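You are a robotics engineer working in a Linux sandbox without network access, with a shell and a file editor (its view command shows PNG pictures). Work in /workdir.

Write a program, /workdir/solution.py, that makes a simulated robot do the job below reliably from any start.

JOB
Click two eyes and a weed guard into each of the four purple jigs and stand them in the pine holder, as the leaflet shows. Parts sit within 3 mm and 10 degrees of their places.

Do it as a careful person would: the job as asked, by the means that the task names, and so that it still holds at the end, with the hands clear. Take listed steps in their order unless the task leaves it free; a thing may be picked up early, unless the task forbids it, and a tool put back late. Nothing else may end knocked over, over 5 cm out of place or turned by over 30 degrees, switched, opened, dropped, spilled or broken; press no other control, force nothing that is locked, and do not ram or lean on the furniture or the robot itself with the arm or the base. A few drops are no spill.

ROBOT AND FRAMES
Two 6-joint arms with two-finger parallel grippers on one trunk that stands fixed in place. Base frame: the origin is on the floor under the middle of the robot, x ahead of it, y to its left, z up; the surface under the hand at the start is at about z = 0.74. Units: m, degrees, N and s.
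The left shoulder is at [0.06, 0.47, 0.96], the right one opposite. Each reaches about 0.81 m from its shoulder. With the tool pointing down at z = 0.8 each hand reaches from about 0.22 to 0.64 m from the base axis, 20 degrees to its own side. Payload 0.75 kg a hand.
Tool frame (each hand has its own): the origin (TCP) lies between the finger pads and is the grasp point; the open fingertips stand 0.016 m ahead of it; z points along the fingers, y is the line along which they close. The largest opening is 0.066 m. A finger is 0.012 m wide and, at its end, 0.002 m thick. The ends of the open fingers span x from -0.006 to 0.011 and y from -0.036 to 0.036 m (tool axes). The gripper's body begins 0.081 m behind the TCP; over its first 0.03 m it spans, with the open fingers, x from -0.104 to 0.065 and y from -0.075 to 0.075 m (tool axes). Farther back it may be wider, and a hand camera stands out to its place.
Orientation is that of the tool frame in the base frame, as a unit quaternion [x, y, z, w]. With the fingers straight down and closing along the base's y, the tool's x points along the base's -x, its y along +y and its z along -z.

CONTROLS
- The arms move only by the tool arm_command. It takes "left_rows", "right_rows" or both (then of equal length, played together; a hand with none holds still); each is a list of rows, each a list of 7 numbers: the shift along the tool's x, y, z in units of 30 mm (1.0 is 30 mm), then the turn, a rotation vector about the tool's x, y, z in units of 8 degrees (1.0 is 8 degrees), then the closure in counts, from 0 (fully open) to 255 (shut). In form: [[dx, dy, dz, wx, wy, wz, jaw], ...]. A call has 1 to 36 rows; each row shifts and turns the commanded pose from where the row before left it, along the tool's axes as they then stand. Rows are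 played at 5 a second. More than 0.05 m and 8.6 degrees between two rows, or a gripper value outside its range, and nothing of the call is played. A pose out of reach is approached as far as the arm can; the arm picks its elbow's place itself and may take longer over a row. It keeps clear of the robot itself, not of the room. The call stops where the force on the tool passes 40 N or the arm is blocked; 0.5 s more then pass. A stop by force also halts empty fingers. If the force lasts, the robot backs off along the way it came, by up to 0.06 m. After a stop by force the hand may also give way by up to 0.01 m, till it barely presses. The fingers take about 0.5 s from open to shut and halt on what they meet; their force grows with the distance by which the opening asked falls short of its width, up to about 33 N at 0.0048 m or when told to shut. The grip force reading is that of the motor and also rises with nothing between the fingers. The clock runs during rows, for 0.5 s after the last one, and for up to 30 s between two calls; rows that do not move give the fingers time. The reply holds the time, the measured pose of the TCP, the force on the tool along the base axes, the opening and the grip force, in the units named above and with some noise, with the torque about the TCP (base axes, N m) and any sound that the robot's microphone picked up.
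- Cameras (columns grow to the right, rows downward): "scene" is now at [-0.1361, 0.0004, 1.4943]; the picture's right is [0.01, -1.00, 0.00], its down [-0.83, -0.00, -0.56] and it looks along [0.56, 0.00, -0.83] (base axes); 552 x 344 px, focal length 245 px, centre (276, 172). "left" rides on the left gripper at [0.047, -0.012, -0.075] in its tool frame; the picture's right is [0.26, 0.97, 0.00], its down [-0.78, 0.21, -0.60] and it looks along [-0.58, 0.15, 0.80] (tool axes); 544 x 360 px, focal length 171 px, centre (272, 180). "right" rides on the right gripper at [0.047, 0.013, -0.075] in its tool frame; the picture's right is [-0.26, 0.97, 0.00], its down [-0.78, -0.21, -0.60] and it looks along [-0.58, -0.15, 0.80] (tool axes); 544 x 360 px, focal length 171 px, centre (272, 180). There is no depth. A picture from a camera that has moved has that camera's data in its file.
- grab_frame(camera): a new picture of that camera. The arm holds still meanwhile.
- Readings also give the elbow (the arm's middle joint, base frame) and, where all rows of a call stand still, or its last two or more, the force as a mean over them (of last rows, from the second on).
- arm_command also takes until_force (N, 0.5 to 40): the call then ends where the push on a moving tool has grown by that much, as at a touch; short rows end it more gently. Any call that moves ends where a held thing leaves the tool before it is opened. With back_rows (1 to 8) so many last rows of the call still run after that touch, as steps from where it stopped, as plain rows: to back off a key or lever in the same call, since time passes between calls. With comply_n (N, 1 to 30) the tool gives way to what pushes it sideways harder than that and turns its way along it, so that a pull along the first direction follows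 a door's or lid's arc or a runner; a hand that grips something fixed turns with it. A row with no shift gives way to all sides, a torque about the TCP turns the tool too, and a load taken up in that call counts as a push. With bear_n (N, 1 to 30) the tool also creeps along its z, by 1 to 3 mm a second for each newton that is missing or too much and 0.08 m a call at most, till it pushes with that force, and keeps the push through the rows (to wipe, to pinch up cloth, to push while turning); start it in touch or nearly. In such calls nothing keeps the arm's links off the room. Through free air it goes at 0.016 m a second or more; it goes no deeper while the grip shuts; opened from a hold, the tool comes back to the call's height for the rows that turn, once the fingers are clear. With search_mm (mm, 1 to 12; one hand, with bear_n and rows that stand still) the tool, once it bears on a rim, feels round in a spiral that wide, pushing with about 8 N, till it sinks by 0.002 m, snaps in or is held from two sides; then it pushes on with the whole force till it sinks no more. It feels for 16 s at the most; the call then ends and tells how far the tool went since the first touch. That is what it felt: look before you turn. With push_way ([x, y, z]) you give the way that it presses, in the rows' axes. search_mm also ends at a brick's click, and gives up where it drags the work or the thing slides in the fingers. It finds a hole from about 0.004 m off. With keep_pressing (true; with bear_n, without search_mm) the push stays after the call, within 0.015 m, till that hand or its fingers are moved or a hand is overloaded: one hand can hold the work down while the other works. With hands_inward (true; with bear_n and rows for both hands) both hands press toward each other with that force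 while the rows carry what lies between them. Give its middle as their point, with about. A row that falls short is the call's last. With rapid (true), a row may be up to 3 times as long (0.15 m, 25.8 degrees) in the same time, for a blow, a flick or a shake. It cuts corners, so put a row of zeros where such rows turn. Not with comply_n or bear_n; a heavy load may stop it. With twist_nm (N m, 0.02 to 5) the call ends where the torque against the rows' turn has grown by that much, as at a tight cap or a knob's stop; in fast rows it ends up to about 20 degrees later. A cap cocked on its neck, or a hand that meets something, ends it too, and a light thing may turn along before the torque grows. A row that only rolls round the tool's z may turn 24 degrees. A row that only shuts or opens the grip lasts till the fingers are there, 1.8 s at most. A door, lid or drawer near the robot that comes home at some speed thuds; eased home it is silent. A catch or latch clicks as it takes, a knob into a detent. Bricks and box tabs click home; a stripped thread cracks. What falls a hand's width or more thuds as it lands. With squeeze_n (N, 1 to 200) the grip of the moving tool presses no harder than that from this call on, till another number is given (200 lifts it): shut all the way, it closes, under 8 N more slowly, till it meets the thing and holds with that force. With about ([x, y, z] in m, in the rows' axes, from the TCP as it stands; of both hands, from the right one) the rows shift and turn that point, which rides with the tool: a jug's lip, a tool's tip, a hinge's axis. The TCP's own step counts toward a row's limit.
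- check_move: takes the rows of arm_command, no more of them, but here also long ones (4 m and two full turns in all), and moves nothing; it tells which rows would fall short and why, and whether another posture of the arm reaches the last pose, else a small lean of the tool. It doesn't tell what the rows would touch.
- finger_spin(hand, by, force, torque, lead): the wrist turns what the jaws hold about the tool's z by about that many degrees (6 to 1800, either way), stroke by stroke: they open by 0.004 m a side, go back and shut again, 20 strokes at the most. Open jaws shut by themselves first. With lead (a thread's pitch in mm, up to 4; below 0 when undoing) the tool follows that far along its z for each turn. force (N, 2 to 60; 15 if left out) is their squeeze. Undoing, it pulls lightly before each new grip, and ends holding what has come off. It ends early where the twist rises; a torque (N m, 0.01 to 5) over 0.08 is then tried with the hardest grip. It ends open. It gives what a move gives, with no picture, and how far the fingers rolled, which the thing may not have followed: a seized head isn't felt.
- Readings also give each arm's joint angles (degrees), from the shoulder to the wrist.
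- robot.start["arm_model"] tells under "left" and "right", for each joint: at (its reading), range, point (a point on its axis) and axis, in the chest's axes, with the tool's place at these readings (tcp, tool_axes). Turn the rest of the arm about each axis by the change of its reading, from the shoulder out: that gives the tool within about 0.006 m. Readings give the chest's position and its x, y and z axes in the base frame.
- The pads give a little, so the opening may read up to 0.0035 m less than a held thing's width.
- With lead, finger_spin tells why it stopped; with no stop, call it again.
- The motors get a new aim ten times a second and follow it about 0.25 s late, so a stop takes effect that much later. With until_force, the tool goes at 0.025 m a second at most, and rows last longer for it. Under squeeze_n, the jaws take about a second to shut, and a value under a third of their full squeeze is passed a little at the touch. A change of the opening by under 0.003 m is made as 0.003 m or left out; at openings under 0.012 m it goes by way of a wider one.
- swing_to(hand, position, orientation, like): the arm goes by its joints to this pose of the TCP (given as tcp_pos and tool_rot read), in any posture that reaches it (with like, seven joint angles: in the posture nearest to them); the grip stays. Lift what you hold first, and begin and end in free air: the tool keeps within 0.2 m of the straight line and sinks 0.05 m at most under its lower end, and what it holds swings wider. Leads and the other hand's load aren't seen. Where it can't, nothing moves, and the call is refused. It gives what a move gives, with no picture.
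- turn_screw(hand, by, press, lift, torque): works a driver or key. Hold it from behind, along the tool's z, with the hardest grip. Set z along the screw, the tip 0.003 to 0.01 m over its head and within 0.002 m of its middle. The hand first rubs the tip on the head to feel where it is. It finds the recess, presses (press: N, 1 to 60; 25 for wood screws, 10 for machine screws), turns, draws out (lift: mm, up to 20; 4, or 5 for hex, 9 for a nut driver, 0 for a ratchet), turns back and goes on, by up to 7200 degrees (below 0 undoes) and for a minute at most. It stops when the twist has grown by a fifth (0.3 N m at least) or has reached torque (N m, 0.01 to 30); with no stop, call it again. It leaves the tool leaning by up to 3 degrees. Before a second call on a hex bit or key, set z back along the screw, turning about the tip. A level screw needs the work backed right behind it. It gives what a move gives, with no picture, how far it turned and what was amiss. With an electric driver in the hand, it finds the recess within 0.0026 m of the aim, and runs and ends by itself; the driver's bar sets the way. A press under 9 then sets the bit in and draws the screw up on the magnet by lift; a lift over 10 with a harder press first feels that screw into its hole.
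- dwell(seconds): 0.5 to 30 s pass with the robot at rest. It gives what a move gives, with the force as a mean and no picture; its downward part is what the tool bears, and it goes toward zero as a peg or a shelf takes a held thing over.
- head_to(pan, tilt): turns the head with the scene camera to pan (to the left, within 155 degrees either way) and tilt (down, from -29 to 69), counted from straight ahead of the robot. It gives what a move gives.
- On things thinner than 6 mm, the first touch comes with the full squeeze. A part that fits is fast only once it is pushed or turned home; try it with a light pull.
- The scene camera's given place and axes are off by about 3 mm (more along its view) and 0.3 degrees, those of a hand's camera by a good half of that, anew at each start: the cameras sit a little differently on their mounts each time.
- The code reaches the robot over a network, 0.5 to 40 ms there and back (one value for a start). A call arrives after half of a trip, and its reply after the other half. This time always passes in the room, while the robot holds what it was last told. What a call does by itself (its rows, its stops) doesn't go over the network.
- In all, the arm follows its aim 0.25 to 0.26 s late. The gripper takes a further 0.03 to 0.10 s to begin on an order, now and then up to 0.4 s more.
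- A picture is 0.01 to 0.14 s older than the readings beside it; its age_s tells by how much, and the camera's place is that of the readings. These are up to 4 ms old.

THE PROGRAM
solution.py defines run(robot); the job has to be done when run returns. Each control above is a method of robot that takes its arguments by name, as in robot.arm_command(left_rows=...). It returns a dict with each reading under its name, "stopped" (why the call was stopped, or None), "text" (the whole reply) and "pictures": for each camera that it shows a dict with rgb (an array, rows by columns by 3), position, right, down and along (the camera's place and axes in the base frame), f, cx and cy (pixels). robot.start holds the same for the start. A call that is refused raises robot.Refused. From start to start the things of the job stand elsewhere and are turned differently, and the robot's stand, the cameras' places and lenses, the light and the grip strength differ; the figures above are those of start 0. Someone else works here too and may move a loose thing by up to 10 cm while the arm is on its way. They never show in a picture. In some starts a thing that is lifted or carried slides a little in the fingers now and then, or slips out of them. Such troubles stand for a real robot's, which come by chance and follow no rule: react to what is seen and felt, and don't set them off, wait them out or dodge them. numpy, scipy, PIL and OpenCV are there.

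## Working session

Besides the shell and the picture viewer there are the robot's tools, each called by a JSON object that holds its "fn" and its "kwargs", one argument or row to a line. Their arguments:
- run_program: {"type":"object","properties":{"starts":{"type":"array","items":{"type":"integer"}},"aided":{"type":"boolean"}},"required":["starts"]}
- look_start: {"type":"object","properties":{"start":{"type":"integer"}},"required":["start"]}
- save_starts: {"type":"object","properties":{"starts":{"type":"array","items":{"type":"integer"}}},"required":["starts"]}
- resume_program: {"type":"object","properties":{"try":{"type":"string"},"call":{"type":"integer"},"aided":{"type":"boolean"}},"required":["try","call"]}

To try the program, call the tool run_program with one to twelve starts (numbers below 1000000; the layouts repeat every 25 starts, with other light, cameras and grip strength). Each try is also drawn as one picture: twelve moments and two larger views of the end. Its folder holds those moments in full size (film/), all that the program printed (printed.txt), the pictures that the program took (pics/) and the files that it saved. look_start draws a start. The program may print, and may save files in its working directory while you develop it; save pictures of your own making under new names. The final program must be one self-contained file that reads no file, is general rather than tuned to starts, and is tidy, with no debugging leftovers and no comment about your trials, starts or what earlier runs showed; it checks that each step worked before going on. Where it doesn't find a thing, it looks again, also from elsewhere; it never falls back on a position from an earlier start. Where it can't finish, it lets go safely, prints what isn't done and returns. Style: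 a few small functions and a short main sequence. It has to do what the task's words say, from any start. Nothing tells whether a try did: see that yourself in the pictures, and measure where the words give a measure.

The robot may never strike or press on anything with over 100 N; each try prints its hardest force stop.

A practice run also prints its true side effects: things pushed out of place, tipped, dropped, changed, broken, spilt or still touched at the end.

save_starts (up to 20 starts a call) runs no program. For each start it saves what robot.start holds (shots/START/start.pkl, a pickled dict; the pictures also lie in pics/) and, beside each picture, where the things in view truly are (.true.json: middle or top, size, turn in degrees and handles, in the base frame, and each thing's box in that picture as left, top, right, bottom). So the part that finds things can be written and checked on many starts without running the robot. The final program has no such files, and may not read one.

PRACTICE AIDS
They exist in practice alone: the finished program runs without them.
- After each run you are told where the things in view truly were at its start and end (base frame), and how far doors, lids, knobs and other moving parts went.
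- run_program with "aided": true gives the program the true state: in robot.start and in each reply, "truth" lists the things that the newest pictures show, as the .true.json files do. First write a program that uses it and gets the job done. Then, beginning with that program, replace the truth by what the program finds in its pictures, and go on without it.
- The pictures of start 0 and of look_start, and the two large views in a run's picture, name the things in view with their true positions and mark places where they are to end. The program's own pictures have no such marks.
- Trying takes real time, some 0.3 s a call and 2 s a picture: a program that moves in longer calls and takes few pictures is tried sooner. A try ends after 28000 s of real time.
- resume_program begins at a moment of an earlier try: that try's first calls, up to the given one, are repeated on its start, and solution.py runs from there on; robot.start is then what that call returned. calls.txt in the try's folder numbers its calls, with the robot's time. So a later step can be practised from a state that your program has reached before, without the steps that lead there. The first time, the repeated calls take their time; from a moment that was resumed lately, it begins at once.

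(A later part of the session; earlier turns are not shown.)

View /workdir/pics/a.png

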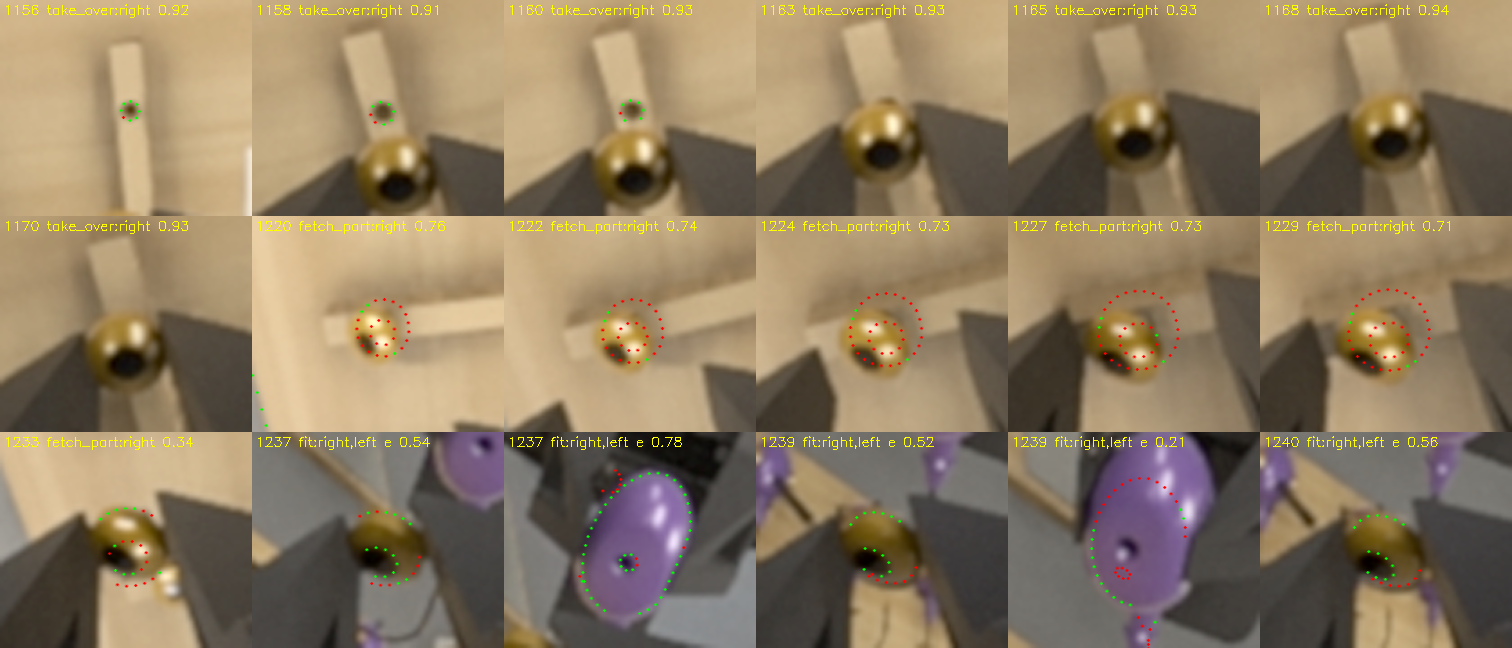

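```bash
cd /workdir && ls && wc -l src/*.py && cat src/z_main.py
```

```text
arm.py
build.py
bun.py
dev.py
e1.py
ed.py
ex.py
fake.py
jm.py
lay2.py
lg.py
mk.py
mont.py
old
pics
plt.py
pp.py
runs
sh.py
shots
sm.py
solution.py
src
start0
stray.py
t1.py
t2.py
t3.py
t4.py
t5.py
tail.py
trk.py
vis.py
  112 src/a_geo.py
  196 src/b_arm.py
  123 src/c_shapes.py
  202 src/d_vis.py
   64 src/e_survey.py
  128 src/f_rig.py
  616 src/g_skills.py
  148 src/z_main.py
 1589 total
# ---------------------------------------------------------------- the job

MOST_STEPS, MOST_TROUBLES, MOST_SEARCHES, MOST_ATTEMPTS = 200, 30, 8, 5


def pass_toward(rig, arm, grip):
    """Pass the jig to the other hand, as the next step to this arm having it in this grip."""
    giver = rig.jig_hand
    jig = giver.load
    between = [neck_grip(roll) for roll in (35, -35, 0)] + [head_grip(eye) for eye in EYES]
    if "guard" in jig.fitted:
        between.insert(3, guard_grip(SEATS["guard"], -np.copysign(155, inv(jig.pose)[1, 3]), 20))
    for count in (1, 3) if giver is arm else (0, 2):
        for way in permutations(between, count):
            chain = [jig.grip, *way, grip]
            if all(map(go_together, chain, chain[1:])):
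                return take_over(rig, rig.other(giver), chain[1])
    lay_down(rig, giver)


def retrieve(rig):
    """Take the next step toward a part that is astray being back in the board."""
    name, near = rig.strays[0]
    rig.survey()
    places = new_specks(rig.tidy_scene, rig.scene, near) + [np.r_[near[:2], TABLE + 0.015]]
    place = places[rig.searches // 2 % len(places)]
    arm = handier(rig, place, rig.right)
    note("stray", name, np.round(np.array(places) / MM)[:, :2].tolist(), arm.name)
    if rig.searches > MOST_SEARCHES:
        print("A dropped", name, "cannot be picked up")
        rig.strays, rig.searches = rig.strays[1:], 0
    elif arm is rig.jig_hand:
        rig.searches -= 1
        pass_toward(rig, rig.other(arm), neck_grip(0) if arm is rig.left else head_grip(EYES[0]))
    else:
        put_away(rig, arm)
        fetch_stray(rig, arm, name, place)
        put_away(rig, arm)


def assemble(rig, jig):
    """Take the next step toward the eyes and then the guard being in the jig."""
    missing = [place for place in SEATS if place not in jig.fitted]
    place = jig.grip.name if jig.grip.name in missing else missing[0]
    name, sides = ("guard", EYES) if place == "guard" else ("eye", [place])
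    part = rig.right.load
    if rig.jig_hand is not rig.left or jig.grip.name not in sides or rig.left.needs_new_grip:
        pass_toward(rig, rig.left, head_grip(sides[-1]))
    elif part is None and not rig.stock[name]:
        raise Stuck(f"no {name} is left")
    elif part is None:
        fetch_part(rig, rig.right, name)
    elif part.name != name or rig.right.needs_new_grip:
        put_away(rig, rig.right)
    else:
        fit(rig, rig.right, place)


def shelve(rig, hand):
    """Take the next step toward the finished jig standing in the holder."""
    grip, arm, berth = rig.plan = rig.plan or plan_standing(rig)
    if hand is arm and hand.load.grip is grip and not hand.needs_new_grip:
        stand(rig, arm, berth)
    else:
        pass_toward(rig, arm, grip)


def advance(rig):
    """Take the next step of the job; True when it is done."""
    hand = rig.jig_hand
    hopeless = [arm for arm in rig.arms if arm.load and arm.load.attempts >= MOST_ATTEMPTS]
    if hopeless:
        lay_down(rig, hopeless[0])
    elif rig.dropped:
        fetch_jig(rig)
    elif rig.strays:
        retrieve(rig)
    elif hand and len(hand.load.fitted) < len(SEATS):
        assemble(rig, hand.load)
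    elif hand:
        shelve(rig, hand)
    elif rig.unchecked:
        check_berth(rig, min(rig.unchecked))
    else:
        fetch_jig(rig)
    return len(rig.standing) == len(BERTHS) and not rig.unchecked


def clear_hands(rig):
    """Lay down what is still held and take the hands away."""
    for arm in rig.arms:
        if arm.load:
            lay_down(rig, arm)
        rig.park(arm)
    return True


def recover(rig):
    """Get the hands free after a step that failed, and look at the table anew."""
    rig.plan, rig.upset = None, False
    for arm in rig.arms:
        if arm.has_lost_load:
            note("LOST", arm.name, arm.load.name)
            rig.lose(arm.load.name, arm.load.fitted, arm.tool[:3, 3])
            rig.unchecked, arm.load = set(rig.standing), None
    for arm in rig.arms:
        if arm.engaged:
            arm.engaged = False
            arm.observe(0.02)
            with suppress(OutOfReach):
                arm.move(way_out(rig, arm), pace=8)
    rig.survey()


def way_out(rig, arm):
    """The tool pose that takes a hand away from its work: a jig goes up, a part back along its stem."""
    if arm is rig.jig_hand:
        return shift(z=HOVER) @ arm.tool
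    if arm.load:
        return arm.tool @ arm.load.pose @ shift(z=HOVER) @ inv(arm.load.pose)
    return arm.tool @ shift(z=-50)


def persist(rig, next_step, most_troubles):
    """Take steps until one tells that all is done, recovering from those that fail."""
    for _ in range(MOST_STEPS):
        try:
            if rig.upset:
                recover(rig)
            if next_step(rig):
                return True
        except (Trouble, rig.robot.Refused) as trouble:
            print("A step failed:", trouble)
            rig.upset, most_troubles = True, most_troubles - 1
            if most_troubles == 0 or isinstance(trouble, Stuck):
                break
    return False


def run(robot):
    rig = Rig(robot)
    done = persist(rig, advance, MOST_TROUBLES)
    persist(rig, clear_hands, 4)
    if done:
        print("All four jigs stand in the holder with their eyes and guards.")
    else:
        print("Not done:", len(BERTHS) - len(rig.standing), "jigs are not finished and in the holder;",
              len(rig.unchecked), "of those in it are not checked.")
```

```bash
cd /workdir && cat src/g_skills.py
```

```text
# ---------------------------------------------------------------- grips and sight

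Grip = namedtuple("Grip", "name pose opening width")
STAND_OFF, HOVER = 70, 45


def grasp(point, way, camera_side, depth):
    """The tool pose that points along way and has point between its pads, depth past the TCP."""
    return pose(np.multiply(point, MM)) @ facing(way, camera_side) @ shift(-PAD_X, 0, -depth)


def head_grip(free, lean=0, swing=0):
    """By the top and bottom of the head, from the side that leaves this eye's cheek free."""
    T = spin(X, lean) @ spin(Z, swing) @ grasp([0, 0, 0], SEATS[free][:3, 2], -X, 7.5 + abs(lean) / 10)
    return Grip(free, T, 38 - abs(lean) / 4, 22.3 + abs(lean) / 20)


def guard_grip(frame, around, lean, depth=11):
    """Across a guard, leaning from its axis toward the camera's side."""
    return Grip("guard", frame @ spin(Z, around) @ shift(z=19) @ spin(Y, lean) @ grasp([0, 0, 0], -Z, X, depth), 18, 4.5)


def rim_grip(around, lean=0, depth=FINGERTIP - 1.3):
    """By an eye's rim, leaning from the side of its dome toward the camera's side."""
    return Grip("rim", spin(Z, around) @ shift(z=1.5) @ spin(Y, lean) @ grasp([0, 0, 0], -Z, X, depth), 22, 11.5)


def neck_grip(roll, lean=14, depth=9, opening=22):
    """Across the neck, from below if not rolled about it, leaning toward the hook."""
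    T = shift(27, 0, -2.9) @ spin(X, roll) @ spin(Y, -lean) @ grasp([0, 0, 0], Z, -X, depth)
    return Grip("neck", T, opening, 7)


def cheek_grip(fitted, lean, side):
    """By both cheeks or their eyes, from above and leaning toward the nose."""
    left, right = (14.7 if eye in fitted else 9.4 for eye in EYES)
    T = spin(Y, -lean) @ grasp([0, (left - right) / 2, 0], -Z, side * X, 11)
    return Grip("cheeks", T, left + right + 12, left + right - 0.5)


def clear_of(grip, obstacles):
    """How far the open hand stays from balls in the jig's frame on its way to a grip."""
    tools = np.array([grip.pose @ shift(z=-back) for back in (0, 15, 30, 50)])
    return distance(balls(tools, hand_balls(grip.opening)), obstacles)


def go_together(a, b):
    """Whether the two hands can hold a jig in these grips at once."""
    return all(clear_of(one, balls(other.pose, hand_balls(other.width))) > 0.0025
               for one, other in ((a, b), (b, a)))


GUARD_GRIPS = [grip for around in range(0, 360, 10) for lean in range(-45, 121, 5)
                  for grip in [guard_grip(SEATS["guard"], around, lean)]
                  if clear_of(grip, balls(pose(), JIG_BALLS[2:])) > 0.001]


class Load:
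    """A thing in a hand: its pose in the tool's frame, and how often work with it was begun in vain."""

    def __init__(self, name, grip, in_hand, width, fitted):
        self.name, self.grip, self.pose, self.width, self.fitted = name, grip, in_hand, width, fitted
        self.attempts = 0

    @property
    def shape(self):
        return shape_of(self.name, self.fitted)

    @property
    def balls(self):
        if self.name == "jig":
            return DONE_BALLS if "guard" in self.fitted else JIG_BALLS
        return GUARD_BALLS if self.name == "guard" else np.array([[0, 0, 0, 7]])

    def inspect(self, view):
        """Follow the thing in the fingers; it may have slid."""
        doubt = {"jig": (2, 4), "eye": ([1.5, 0.3, 0.1], 2), "guard": ([1.5, 0.3, 0.8], 1)}[self.name]
        seen = view.track(self.shape, self.pose, *doubt)
        if seen.score < 0.62:
            wider = view.regain(self.shape, self.pose, np.array([PAD_X, 0, 10]) * MM)
            note("regain", seen.score, wider.score, np.round(off(self.pose, wider.pose), 1)) if wider.score > seen.score + 0.1 else 0
            seen = unless_better(seen, [wider])
        if seen.score > max(0.4, view.score(self.shape, self.pose) + 0.04):
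            self.pose = seen.pose


class Target:
    """A thing that one hand watches and moves toward; its pose is as that arm reckons."""

    def __init__(self, arm, shape, guesses):
        self.arm, self.shape, arm.engaged = arm, shape, True
        self.find(guesses)

    def look(self):
        view, load = self.arm.look(), self.arm.load
        if load:
            load.inspect(view)
            view.screens += [view.silhouette(part) for part in placed(load.pose, load.shape, "screen")]
        self.view, self.seen_from = view, self.arm.tool
        return view

    def find(self, guesses):
        seen = self.look().search(self.shape, [inv(self.arm.tool) @ guess for guess in guesses])
        if seen.score < 0.45:
            raise Trouble("a thing is not where it was expected")
        self.anchor(seen)

    def anchor(self, seen):
        self.pose, self.best_score = self.arm.tool @ seen.pose, seen.score
        self.axes = self.pose[:3, :3]

    def update(self):
        """Look again. Close views tell little of the thing's turn, so the first is trusted for that."""
        mm, degrees = off(self.seen_from, self.arm.tool)
        last, prior = inv(self.arm.tool) @ [self.pose, pose(self.pose[:3, 3], self.axes)]
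        seen = self.look().track(self.shape, last, 0.8 + 0.08 * mm + 0.1 * degrees, 1, prior=prior)
        self.pose = self.arm.tool @ seen.pose
        if seen.score < 0.85 * self.best_score:
            wider = self.view.track(self.shape, seen.pose, 20, 6, WIDE)
            if wider.score > max(0.45, seen.score + 0.1):
                self.anchor(wider)
            elif seen.score < 0.4:
                self.find([self.pose])

    @property
    def in_hand(self):
        return self.arm.load.pose if self.arm.load else pose()

    def error(self, goal):
        """Where the hand, or its load if it has one, is from a pose in the thing's frame."""
        return gap(pose(), inv(self.pose @ goal) @ self.arm.tool @ self.in_hand)

    def align(self, goal, within, tries=6):
        """Bring the hand, or its load, to a pose in the thing's frame; z matters least."""
        for _ in range(tries):
            wanted = self.pose @ goal
            if norm(self.error(goal)[3:]) < rad(1):
                wanted[:3, :3] = (self.arm.tool @ self.in_hand)[:3, :3]
            self.arm.settle(wanted @ inv(self.in_hand), max(within, 0.8), 2)
            self.update()
            error = self.error(goal)
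            mm = norm(error[:3] * [1, 1, 0.5]) / MM
            note("align", (error[:3] / MM).round(1), np.degrees(error[3:]).round(1))
            if mm < within and norm(error[3:]) < rad(1.5 + within):
                break
        if mm > 1.5 + 2 * within:
            raise Trouble("the hand does not get to its mark")


def nearby(T, arm):
    """Guesses around a pose: nearer to the hand's camera and farther, and turned as it sees them."""
    way = unit(T[:3, 3] - (arm.tool @ arm.mount)[:3, 3])
    return [step(T, np.r_[way * mm * MM, way * rad(degrees)]) for mm in (0, -14, 14) for degrees in (0, -7, 7)]


def any_turns(rig, count):
    return Rotation.from_quat(rig.dice.normal(size=(count, 4))).as_matrix()


def cheapest(costs, check):
    """The index of the lowest finite cost that passes the check."""
    for index in np.argsort(costs)[:500]:
        if np.isfinite(costs[index]) and check(index):
            return index
    raise OutOfReach("no posture reaches there")


# ---------------------------------------------------------------- picking up

def go_over(rig, arm, tools, costs):
    """Travel to a stand-off for the handiest of several tool poses; returns its index."""
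    near, far = arm.joints(tools), arm.joints(tools @ shift(z=-STAND_OFF))

    def free(i):
        return min(rig.room(arm.body(far[i], arm.load)), rig.room(balls(tools[i], GRIPPER))) > 0.005

    best = cheapest(costs + strain(near) + strain(far), free)
    rig.travel(arm, far[best])
    return best


def go_look(rig, arm, place, away=100, unlike=None):
    """Bring the hand's camera over a place, if asked from another side than a line of sight."""
    tools = pose(place, any_turns(rig, 20000)) @ shift(-18, 0, STAND_OFF - away)
    sights = unit(place - (tools @ shift(z=-STAND_OFF) @ arm.mount)[:, :3, 3])
    costs = 3 * (1 + sights[:, 2])
    if unlike is not None:
        costs += 6 * np.maximum(rad(45) - np.arccos(sights @ unlike), 0)
    go_over(rig, arm, tools, costs)


def go_over_grips(rig, arm, thing, options):
    """The same for pairs of a grip on a thing and a cost; opens the fingers and returns the grip."""
    grips, costs = zip(*options)
    tools = thing @ np.array([grip.pose for grip in grips])
    grip = grips[go_over(rig, arm, tools, costs + 2 * (1 + tools[:, 2, 2]) + np.abs(tools[:, 2, 1]))]
    arm.grip(grip.opening)
    return grip


def close_on(target, grip, name, fitted=None):
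    """Close in on a thing along the fingers and grip it."""
    arm = target.arm
    for back in (40, 14):
        target.align(grip.pose @ shift(z=-back), back / 7)
    target.align(grip.pose, 0.8)
    in_hand = inv(arm.tool) @ target.pose
    arm.grip(0)
    arm.observe(0.005)
    note("width", arm.opening)
    if abs(arm.opening - grip.width) > 2:
        let_go(arm, grip.opening)
        raise Missed(f"the grip on the {name} failed")
    centred = shift(y=-(in_hand @ grip.pose @ shift(PAD_X, 0, 10))[1, 3] / MM) @ in_hand
    arm.load = Load(name, grip, centred, arm.opening, fitted)


def let_go(arm, opening, back=STAND_OFF):
    arm.load, arm.engaged = None, True
    arm.grip(opening)
    arm.observe(0.01)
    arm.move(arm.tool @ shift(z=-20), pace=8)
    arm.move(arm.tool @ shift(z=20 - back))
    arm.engaged = False


def lift(arm):
    arm.move(shift(z=12) @ arm.tool, pace=4)
    arm.move(shift(z=50) @ arm.tool)
    arm.engaged = False
    arm.load.inspect(arm.look())


def off_the_table(thing, shape, options):
    """Those grips on a lying thing that keep the fingertips off the table, if need be a little raised."""
    ground = apply(thing, np.vstack([part.cloud for part in shape if part.role == "solid"]))[:, 2].min()
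    for grip, cost in options:
        tips = np.vstack([(FINGER[1:3] + [0, grip.opening / 2, 0]) * [1, side, 1] for side in (1, -1)])
        short = max(ground - apply(thing @ grip.pose, tips * MM)[:, 2].min(), 0) / MM
        if short < 3:
            yield grip._replace(pose=inv(thing) @ shift(z=short) @ thing @ grip.pose), cost + short / 2


def pick_up(rig, arm, place, name, resting, options, fitted=None):
    """Find a loose thing that rests near a place in one of these attitudes, and grip it."""
    go_look(rig, arm, place)
    guesses = [pose(place) @ spin(Z, yaw) @ T for T in resting for yaw in range(0, 360, 15)]
    target = Target(arm, shape_of(name, fitted), guesses)
    grip = go_over_grips(rig, arm, target.pose, off_the_table(target.pose, target.shape, options))
    target.find(nearby(target.pose, arm))
    close_on(target, grip, name, fitted)


def handier(rig, place, favourite):
    """The arm for a place on the table: the favourite if it is not too far; the other after failures."""
    near, far = (norm((place - arm.shoulder)[:2]) for arm in (favourite, rig.other(favourite)))
    rig.searches += 1
    unsure = rig.searches % 3 == 0 and max(near, far) < 0.75
    return favourite if (near < max(0.62, far - 0.04)) != unsure else rig.other(favourite)


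def jig_grips(fitted, by_head):
    """Grips on a loose jig with their costs; those from which the work goes on best are cheapest."""
    options = [(head_grip(eye, lean, swing), abs(lean) / 15 + abs(swing) / 30 + 5 * (not by_head))
               for eye in EYES for lean in range(-15, 16, 5) for swing in range(-30, 31, 10)]
    options += [(cheek_grip(fitted, lean, side), 5 * (not by_head)) for lean in range(-20, 41, 10) for side in (1, -1)]
    options += [(neck_grip(roll, lean, 12, 17), 5 * by_head) for roll in range(0, 360, 10) for lean in range(-10, 41, 10)]
    if "guard" not in fitted:
        return options
    return [(grip, 0) for grip in GUARD_GRIPS] + [
        (grip, cost + 2) for grip, cost in options if clear_of(grip, balls(SEATS["guard"], GUARD_BALLS)) > 0]


def fetch_jig(rig):
    """Lift the jig that was left lying, or else the nearest new one."""
    rig.survey()
    fitted, near, others = rig.dropped or Dropped(set(), np.array([0, 0.3, 0.76]), [])
    places = [place for place in rig.lying if all(norm(place - other) > 0.012 for other in others)]
    if not places:
        rig.dropped = None
        raise Trouble("a jig is not to be seen")
    if not rig.dropped and not rig.strays:
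        rig.tidy_scene = rig.scene
    place = min(places, key=lambda place: norm(place - near))
    arm = handier(rig, place, rig.left)
    put_away(rig, arm)
    resting = [spin(X, roll) for roll in ((0, 45, -45, 90, -90, 135, -135) if rig.dropped else (90, -90))]
    pick_up(rig, arm, place, "jig", resting, jig_grips(fitted, arm is rig.left), fitted)
    rig.dropped, rig.searches = None, 0
    lift(arm)


def watch_spot(rig, arm, spot):
    return Target(arm, placed(inv(spot), board_shape(rig.stock)), nearby(rig.board @ spot, arm))


def fetch_part(rig, arm, name):
    """Lift the next eye or guard out of the parts board."""
    key = min(rig.stock[name])
    spot = SPOTS[name][key]
    if name == "guard":
        options = [(guard_grip(pose(), 180 + yaw, lean), abs(yaw) / 200 + lean / 60)
                   for yaw in range(-45, 46, 15) for lean in (20, 30, 45)]
    else:
        options = [(rim_grip(yaw), cost) for yaw, cost in ((180, 0), (0, 1))]
    grip = go_over_grips(rig, arm, rig.board @ spot, options)
    try:
        close_on(watch_spot(rig, arm, spot), grip, name)
    except Missed:
        rig.stock[name].remove(key)
        rig.lose(name, None, (rig.board @ spot)[:3, 3])
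        raise
    rig.stock[name].remove(key)
    lift(arm)


def fetch_stray(rig, arm, name, place):
    """Lift an eye or guard that lies loose, with the hand as nearly along its stem as can be."""
    if name == "guard":
        resting, grip = [spin(Y, 90) @ shift(z=-21)], partial(guard_grip, pose())
    else:
        resting, grip = [spin(Y, tilt) for tilt in (15, 50, 90, 180)], rim_grip
    options = [(grip(around, lean, 13), abs(lean) / 15) for around in range(0, 360, 10) for lean in range(-180, 180, 10)]
    pick_up(rig, arm, place, name, resting, options)
    rig.strays.pop(0)
    arm.load.attempts, rig.searches = 2, 0
    lift(arm)


# ---------------------------------------------------------------- putting a stem into a hole

TRIES = np.array([[0, 0], [1.3, 0], [-1.3, 0], [0, 1.2], [0, -1.2], [0, 0], [2.6, 0], [-2.6, 0], [0, 0],
                  [-1.5, -1.2], [1.5, 1.2], [1.5, -1.2], [-1.5, 1.2], [0, 2.4], [0, -2.4], [0, 0]])
SIGHT_BIAS = (-0.3, 0)
SURELY_IN = {"eye": 0.6, "guard": 1.6, "board": 2.2}


class Stroke:
    """A straight move of a held part along its stem, from a known height over its seat."""

    def __init__(self, arm, height, seat):
        self.arm, self.height, self.seat = arm, height, seat
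        self.start = arm.tool @ arm.load.pose
        self.way = -self.start[:3, 2]
        self.first = self.apart()

    def apart(self):
        return (self.seat() - self.arm.measured @ self.arm.load.pose)[:3, 3] @ self.way / MM

    def press(self, beyond, twist=(0, 0, 0)):
        """Aim so far beyond the seat; returns how far from it the part still is."""
        aim = step(self.start, np.r_[self.way * (self.height + beyond) * MM, twist])
        self.arm.move(aim @ inv(self.arm.load.pose), pace=2, pressing=True)
        left = self.height + self.apart() - self.first
        note("push", self.height + beyond, left, norm(self.arm.rig.readings[self.arm.name + "_ft_force"]), self.arm.rig.heard)
        return left

    def undo(self):
        self.arm.move(self.start @ shift(z=2) @ inv(self.arm.load.pose), pace=4)


def feel_for_hole(target, goal, seat, surely_in, size=1.0):
    """Touch down lightly around goal, a pose of the held part; yields the strokes on which it sinks in."""
    arm = target.arm
    toward_camera = facing(Z, (inv(arm.load.pose) @ arm.mount)[:3, 3])
    for x, y in TRIES * size + SIGHT_BIAS:
        target.align(goal @ toward_camera @ shift(x, y, STEM + 3) @ inv(toward_camera), 0.7 * size)
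        stroke, arm.rig.heard = Stroke(arm, target.error(goal)[2] / MM, seat), ""
        stroke.press(-1)
        left = stroke.press(5)
        if left < surely_in or arm.rig.has_clicked:
            yield stroke
        else:
            stroke.undo()
            surely_in = max(surely_in, min(left, STEM + 1) - 3.5)
        for hand in arm.rig.arms:
            hand.observe(0.01)


def put_back(rig, arm):
    """Set the held eye or guard into a free hole of the board."""
    part = arm.load
    part.attempts += 1
    key = max(set(range(len(SPOTS[part.name]))) - rig.stock[part.name])
    spot = SPOTS[part.name][key]
    turns = spin(Z, np.arange(0, 360, 15))
    tools = rig.board @ spot @ turns @ inv(part.pose)
    along_rail = np.abs(tools[:, :3, 1] @ rig.board[:3, 1])
    goal = turns[go_over(rig, arm, tools, 3 * (1 + tools[:, 2, 2]) + along_rail)]
    target = watch_spot(rig, arm, spot)
    target.align(shift(z=25) @ goal, 3)
    for _ in feel_for_hole(target, goal, pose, SURELY_IN["board"], 0.7):
        arm.relax()
        rig.stock[part.name].add(key)
        return let_go(arm, part.width + 8)
    raise Trouble(f"the {part.name} does not go back into the board")


def lay_down(rig, arm):
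    """Lay the load on a bare patch of the table, where and how it is easiest to pick up again."""
    load, count = arm.load, 40000
    home = (arm if load.name == "jig" else rig.right).shoulder
    patches = GRID[(rig.bare > 0.03) & (np.abs(GRID[..., 0] - rig.holder[0, 3] - 0.02) < 0.13)]
    if len(patches) == 0:
        raise Trouble("there is no bare patch on the table")
    poses = pose(np.insert(rig.dice.choice(patches, count), 2, TABLE, 1), any_turns(rig, count))
    hand, held = balls(poses @ inv(load.pose), GRIPPER), balls(poses, load.balls)
    poses[:, 2, 3] += np.maximum((rig.floor(hand) + 0.007 + hand[..., 3] - hand[..., 2]).max(1),
                                 (TABLE + 0.002 + held[..., 3] - held[..., 2]).max(1))
    homeward = (home - poses[:, :3, 3]) * [1, 1, 0]
    costs = (40 * (balls(poses, load.balls)[..., 2].mean(1) - TABLE) + 8 * np.maximum(norm(homeward, axis=1) - 0.48, 0)
             + 100 * np.maximum(0.03 - rig.bare_around(held).min(1), 0))
    if load.name != "jig":
        costs -= 2 * (poses[:, :3, 2] * (unit(homeward) + 3 * Z * (load.name == "eye"))).sum(1)
    spot = poses[go_over(rig, arm, poses @ inv(load.pose), costs)]
    note("lay", (spot[:3, 3] / MM).round(), spot[:3, 2].round(2) * 100)
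    arm.engaged = True
    arm.move(spot @ inv(load.pose), pace=6)
    rig.lose(load.name, load.fitted, spot[:3, 3])
    let_go(arm, load.grip.opening)


def put_away(rig, arm):
    """Free a hand of its eye or guard, if it has one."""
    if arm.load:
        try:
            put_back(rig, arm)
        except OutOfReach:
            lay_down(rig, arm)


# ---------------------------------------------------------------- work with both hands

def meet(rig, worker, goal):
    """Present the held jig so that the other hand can come to goal, a tool pose on the jig."""
    holder, count = rig.other(worker), 30000
    jig = holder.load
    jig.attempts += 1
    middle = np.array([rig.holder[0, 3], 0, 0.86])
    places = middle + rig.dice.uniform([-0.09, -0.12, 0], [0.04, 0.12, 0.14], (count, 3))
    poses = pose(places, any_turns(rig, count))
    tools = {holder: poses @ inv(jig.pose), worker: poses @ goal}
    near = {arm: arm.joints(T) for arm, T in tools.items()}
    far = {arm: arm.joints(T @ shift(z=-STAND_OFF)) for arm, T in tools.items()}
    looks_up = (tools[worker] @ worker.mount)[:, 2, 2]
    costs = (sum(strain(near[arm]) + strain(far[arm]) + 0.1 * norm(near[arm] - arm.q, axis=1) for arm in tools)
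             + 3 * np.maximum(looks_up + 0.5, 0) + norm((places - middle) * [9, 3, 6], axis=1)
             + 6 * np.maximum(rad(65) - near[worker][:, 2], 0))

    def free(i):
        return all(rig.room(arm.body(np.array([near[arm][i], far[arm][i]]), arm.load)) > 0.03 for arm in tools)

    best = cheapest(costs, free)
    rig.travel(holder, near[holder][best])
    jig.inspect(holder.look())
    rig.travel(worker, far[worker][best], together=True)
    shape = jig.shape + placed(inv(jig.pose), fingers(holder.opening), "screen")
    return Target(worker, shape, nearby(holder.tool @ jig.pose, worker))


def take_over(rig, taker, grip):
    """The other hand passes the jig to this one."""
    giver = rig.other(taker)
    put_away(rig, taker)
    taker.grip(grip.opening)
    close_on(meet(rig, taker, grip.pose), grip, "jig", giver.load.fitted)
    let_go(giver, giver.load.grip.opening)
    taker.observe(0.01)
    taker.engaged = False
    taker.load.inspect(taker.look())


def press_home(rig, stroke):
    """Push harder until the part clicks. The hand with the jig gives way and turns, so the part turns along."""
    arm, holder = stroke.arm, rig.other(stroke.arm)
    relative, twist = inv(holder.measured) @ arm.measured, np.zeros(3)
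    for beyond in range(9, 72, 4):
        if rig.has_clicked or holder.has_slid or norm(rig.readings[arm.name + "_ft_force"]) > 35:
            break
        stroke.press(beyond, twist)
        twist += 0.8 * gap(arm.measured, holder.measured @ relative)[3:]
    if not rig.has_clicked:
        stroke.undo()
    return rig.has_clicked


def evidence(view, jig_pose, fitted, place):
    """How much better a view of a jig agrees with a part being in its place than with none."""
    return view.score(jig_shape({*fitted, place}), jig_pose) - view.score(jig_shape({*fitted} - {place}), jig_pose)


def leave_fitted(rig, arm, target, place, goal):
    """Let go of a part that has clicked in at goal, and see that it stays."""
    holder, part = rig.other(arm), arm.load
    for hand in (arm, holder):
        hand.relax()
    target.pose = arm.tool @ part.pose @ inv(goal)
    let_go(arm, part.width + 6, 45)
    holder.observe(0.01)
    view, jig = arm.look(), holder.load
    seen = view.track(jig_shape({*jig.fitted, place}), inv(arm.tool) @ target.pose, 5, 5, (10, 8, 6, 4, 3, 2, 2))
    note("fitted", seen.score, evidence(view, seen.pose, jig.fitted, place), rig.heard)
    if not rig.has_clicked or evidence(view, seen.pose, jig.fitted, place) < -0.02:
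        rig.lose(part.name, None, holder.tool[:3, 3])
        raise Trouble(f"the {place} has come out again")
    jig.fitted.add(place)
    jig.attempts = 0


def fit(rig, arm, place):
    """Click the part in this hand into the jig in the other hand."""
    holder, seat = rig.other(arm), SEATS[place]
    if place == "guard":
        seat = seat @ spin(Z, -155 * np.sign(inv(holder.load.pose)[1, 3]))
    goal = seat @ inv(facing(Z, (inv(arm.load.pose) @ arm.mount)[:3, 3]))
    target = meet(rig, arm, goal @ inv(arm.load.pose))
    for height in (40, 20):
        if holder.has_slid or arm.has_slid:
            raise Trouble("a thing has slid in the fingers")
        target.align(goal @ shift(z=height), height / 10)
    for stroke in feel_for_hole(target, goal, lambda: holder.measured @ holder.load.pose @ seat, SURELY_IN[arm.load.name]):
        if press_home(rig, stroke):
            return leave_fitted(rig, arm, target, place, goal)
        holder.load.inspect(holder.look())
        if holder.has_slid or arm.has_slid:
            break
    raise Trouble(f"the {place} does not click in")


# ---------------------------------------------------------------- standing a jig in the holder

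def plan_berth(rig, arm, berth, earlier):
    """The cost of the handiest grip with which this arm fills a berth after earlier ones, and that grip."""
    grips, place = np.array([grip.pose for grip in GUARD_GRIPS]), rig.holder @ BERTHS[berth]
    tools, outward = place @ grips, unit((place[:3, 3] - arm.shoulder) * [1, 1, 0])
    postures = arm.joints(np.stack([tools, shift(z=HOVER) @ tools, tools @ shift(z=-STAND_OFF)], 1))
    at_worst = arm.joints(step(place, np.r_[0.008 * outward, rad(4) * np.cross(Z, outward)]) @ grips)
    head_hidden = np.clip(grips[:, :3, 0] @ SEATS["guard"][:3, 2] + 0.3, 0, 0.4)
    low_view = np.clip(0.5 + (tools @ arm.mount)[:, 2, 2], 0, 1)
    costs = (strain(postures).mean(1) + 10 * np.maximum(at_worst[:, 1] - rad(63), 0) + head_hidden
             + 0.3 * (1 + tools[:, 2, 2]) + 0.7 * low_view + rig.dice.uniform(0, 0.1, len(tools)))
    neighbours = [balls(rig.holder @ BERTHS[k], DONE_BALLS) for k in earlier]
    best = cheapest(costs, lambda i: rig.room(arm.body(postures[i], None), *neighbours) > 0.008)
    return costs[best], GUARD_GRIPS[best]


def plan_standing(rig):
    """The grip, the arm and the berth for the next jig, such that the later ones get in as well."""
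    free = set(range(len(BERTHS))) - set(rig.standing)

    @cache
    def fill(berth, earlier):
        options = [(100, None, None)]
        for arm in rig.arms:
            with suppress(Trouble):
                options.append((*plan_berth(rig, arm, berth, earlier), arm))
        return min(options, key=lambda option: option[0])

    order = min(permutations(free), key=lambda order: sum(
        fill(berth, frozenset(order[:k]))[0] ** 2 * (1 + 0.1 * k) for k, berth in enumerate(order)))
    _, grip, arm = fill(order[0], frozenset())
    if grip is None:
        raise Trouble("no free pocket is within reach")
    return grip, arm, order[0]


def watch_berth(rig, arm, berth, jig):
    shape = HOLDER + [part for k in rig.standing for part in placed(BERTHS[k], jig, "screen")]
    return Target(arm, placed(inv(BERTHS[berth]), shape), nearby(rig.holder @ BERTHS[berth], arm))


def check_berth(rig, berth):
    """Fix head and shank of a jig from two sides. One that does not sit right counts as loose again."""
    arm, shape, place = rig.standing[berth], jig_shape(SEATS), rig.holder @ BERTHS[berth]
    marks = np.array([[0, 0, 0], [54, 0, -3]]) * MM
    across, pull, sight, scores = 0.02 * np.eye(3), 0, None, []
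    for _ in range(2):
        go_look(rig, arm, apply(place, marks).mean(0), unlike=sight)
        target = watch_berth(rig, arm, berth, shape)
        wanted = inv(arm.tool) @ target.pose
        seen = target.view.track(shape, wanted, 3, 6)
        if seen.score < 0.65:
            seen = target.view.regain(shape, wanted, wanted[:3, 3])
        found = apply(inv(wanted) @ seen.pose, marks)
        rays = unit(found - (inv(wanted) @ arm.mount)[:3, 3])
        blind = np.eye(3) - rays[:, :, None] * rays[:, None]
        across, pull = across + blind, pull + blind @ (found - marks)[..., None]
        sight = place[:3, :3] @ unit(rays.sum(0))
        scores.append(seen.score)
        note("view", seen.score, target.best_score, [round(100 * evidence(target.view, seen.pose, SEATS, p)) for p in SEATS])
    note("stands", (solve(across, pull)[..., 0] / MM).round(1).ravel())
    errors = np.maximum(solve(across, pull)[..., 0], [-np.inf, -np.inf, 0]) * [[1, 1, 1], [0, 1, 1]]
    rig.unchecked.remove(berth)
    arm.engaged = False
    if min(scores) < 0.45 or norm(errors, axis=1).max() > 3.5 * MM:
        del rig.standing[berth]
        rig.dropped = Dropped(set(SEATS), place[:3, 3], [])
        raise Trouble("the jig does not stand right")


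def stand(rig, arm, berth):
    """Set the held jig into a berth."""
    jig, place = arm.load, rig.holder @ BERTHS[berth]
    jig.attempts += 1
    rig.travel(arm, arm.joints(shift(z=HOVER) @ place @ inv(jig.pose)))
    target = watch_berth(rig, arm, berth, jig.shape)
    target.align(shift(z=24), 3)
    target.align(shift(z=9), 0.7)
    arm.move(target.pose @ shift(z=-1.5) @ inv(jig.pose), pace=2)
    target.update()
    note("down", (target.error(pose())[:3] / MM).round(1))
    rig.plan, rig.standing[berth] = None, arm
    rig.unchecked.add(berth)
    let_go(arm, jig.grip.opening, HOVER + 5)
```

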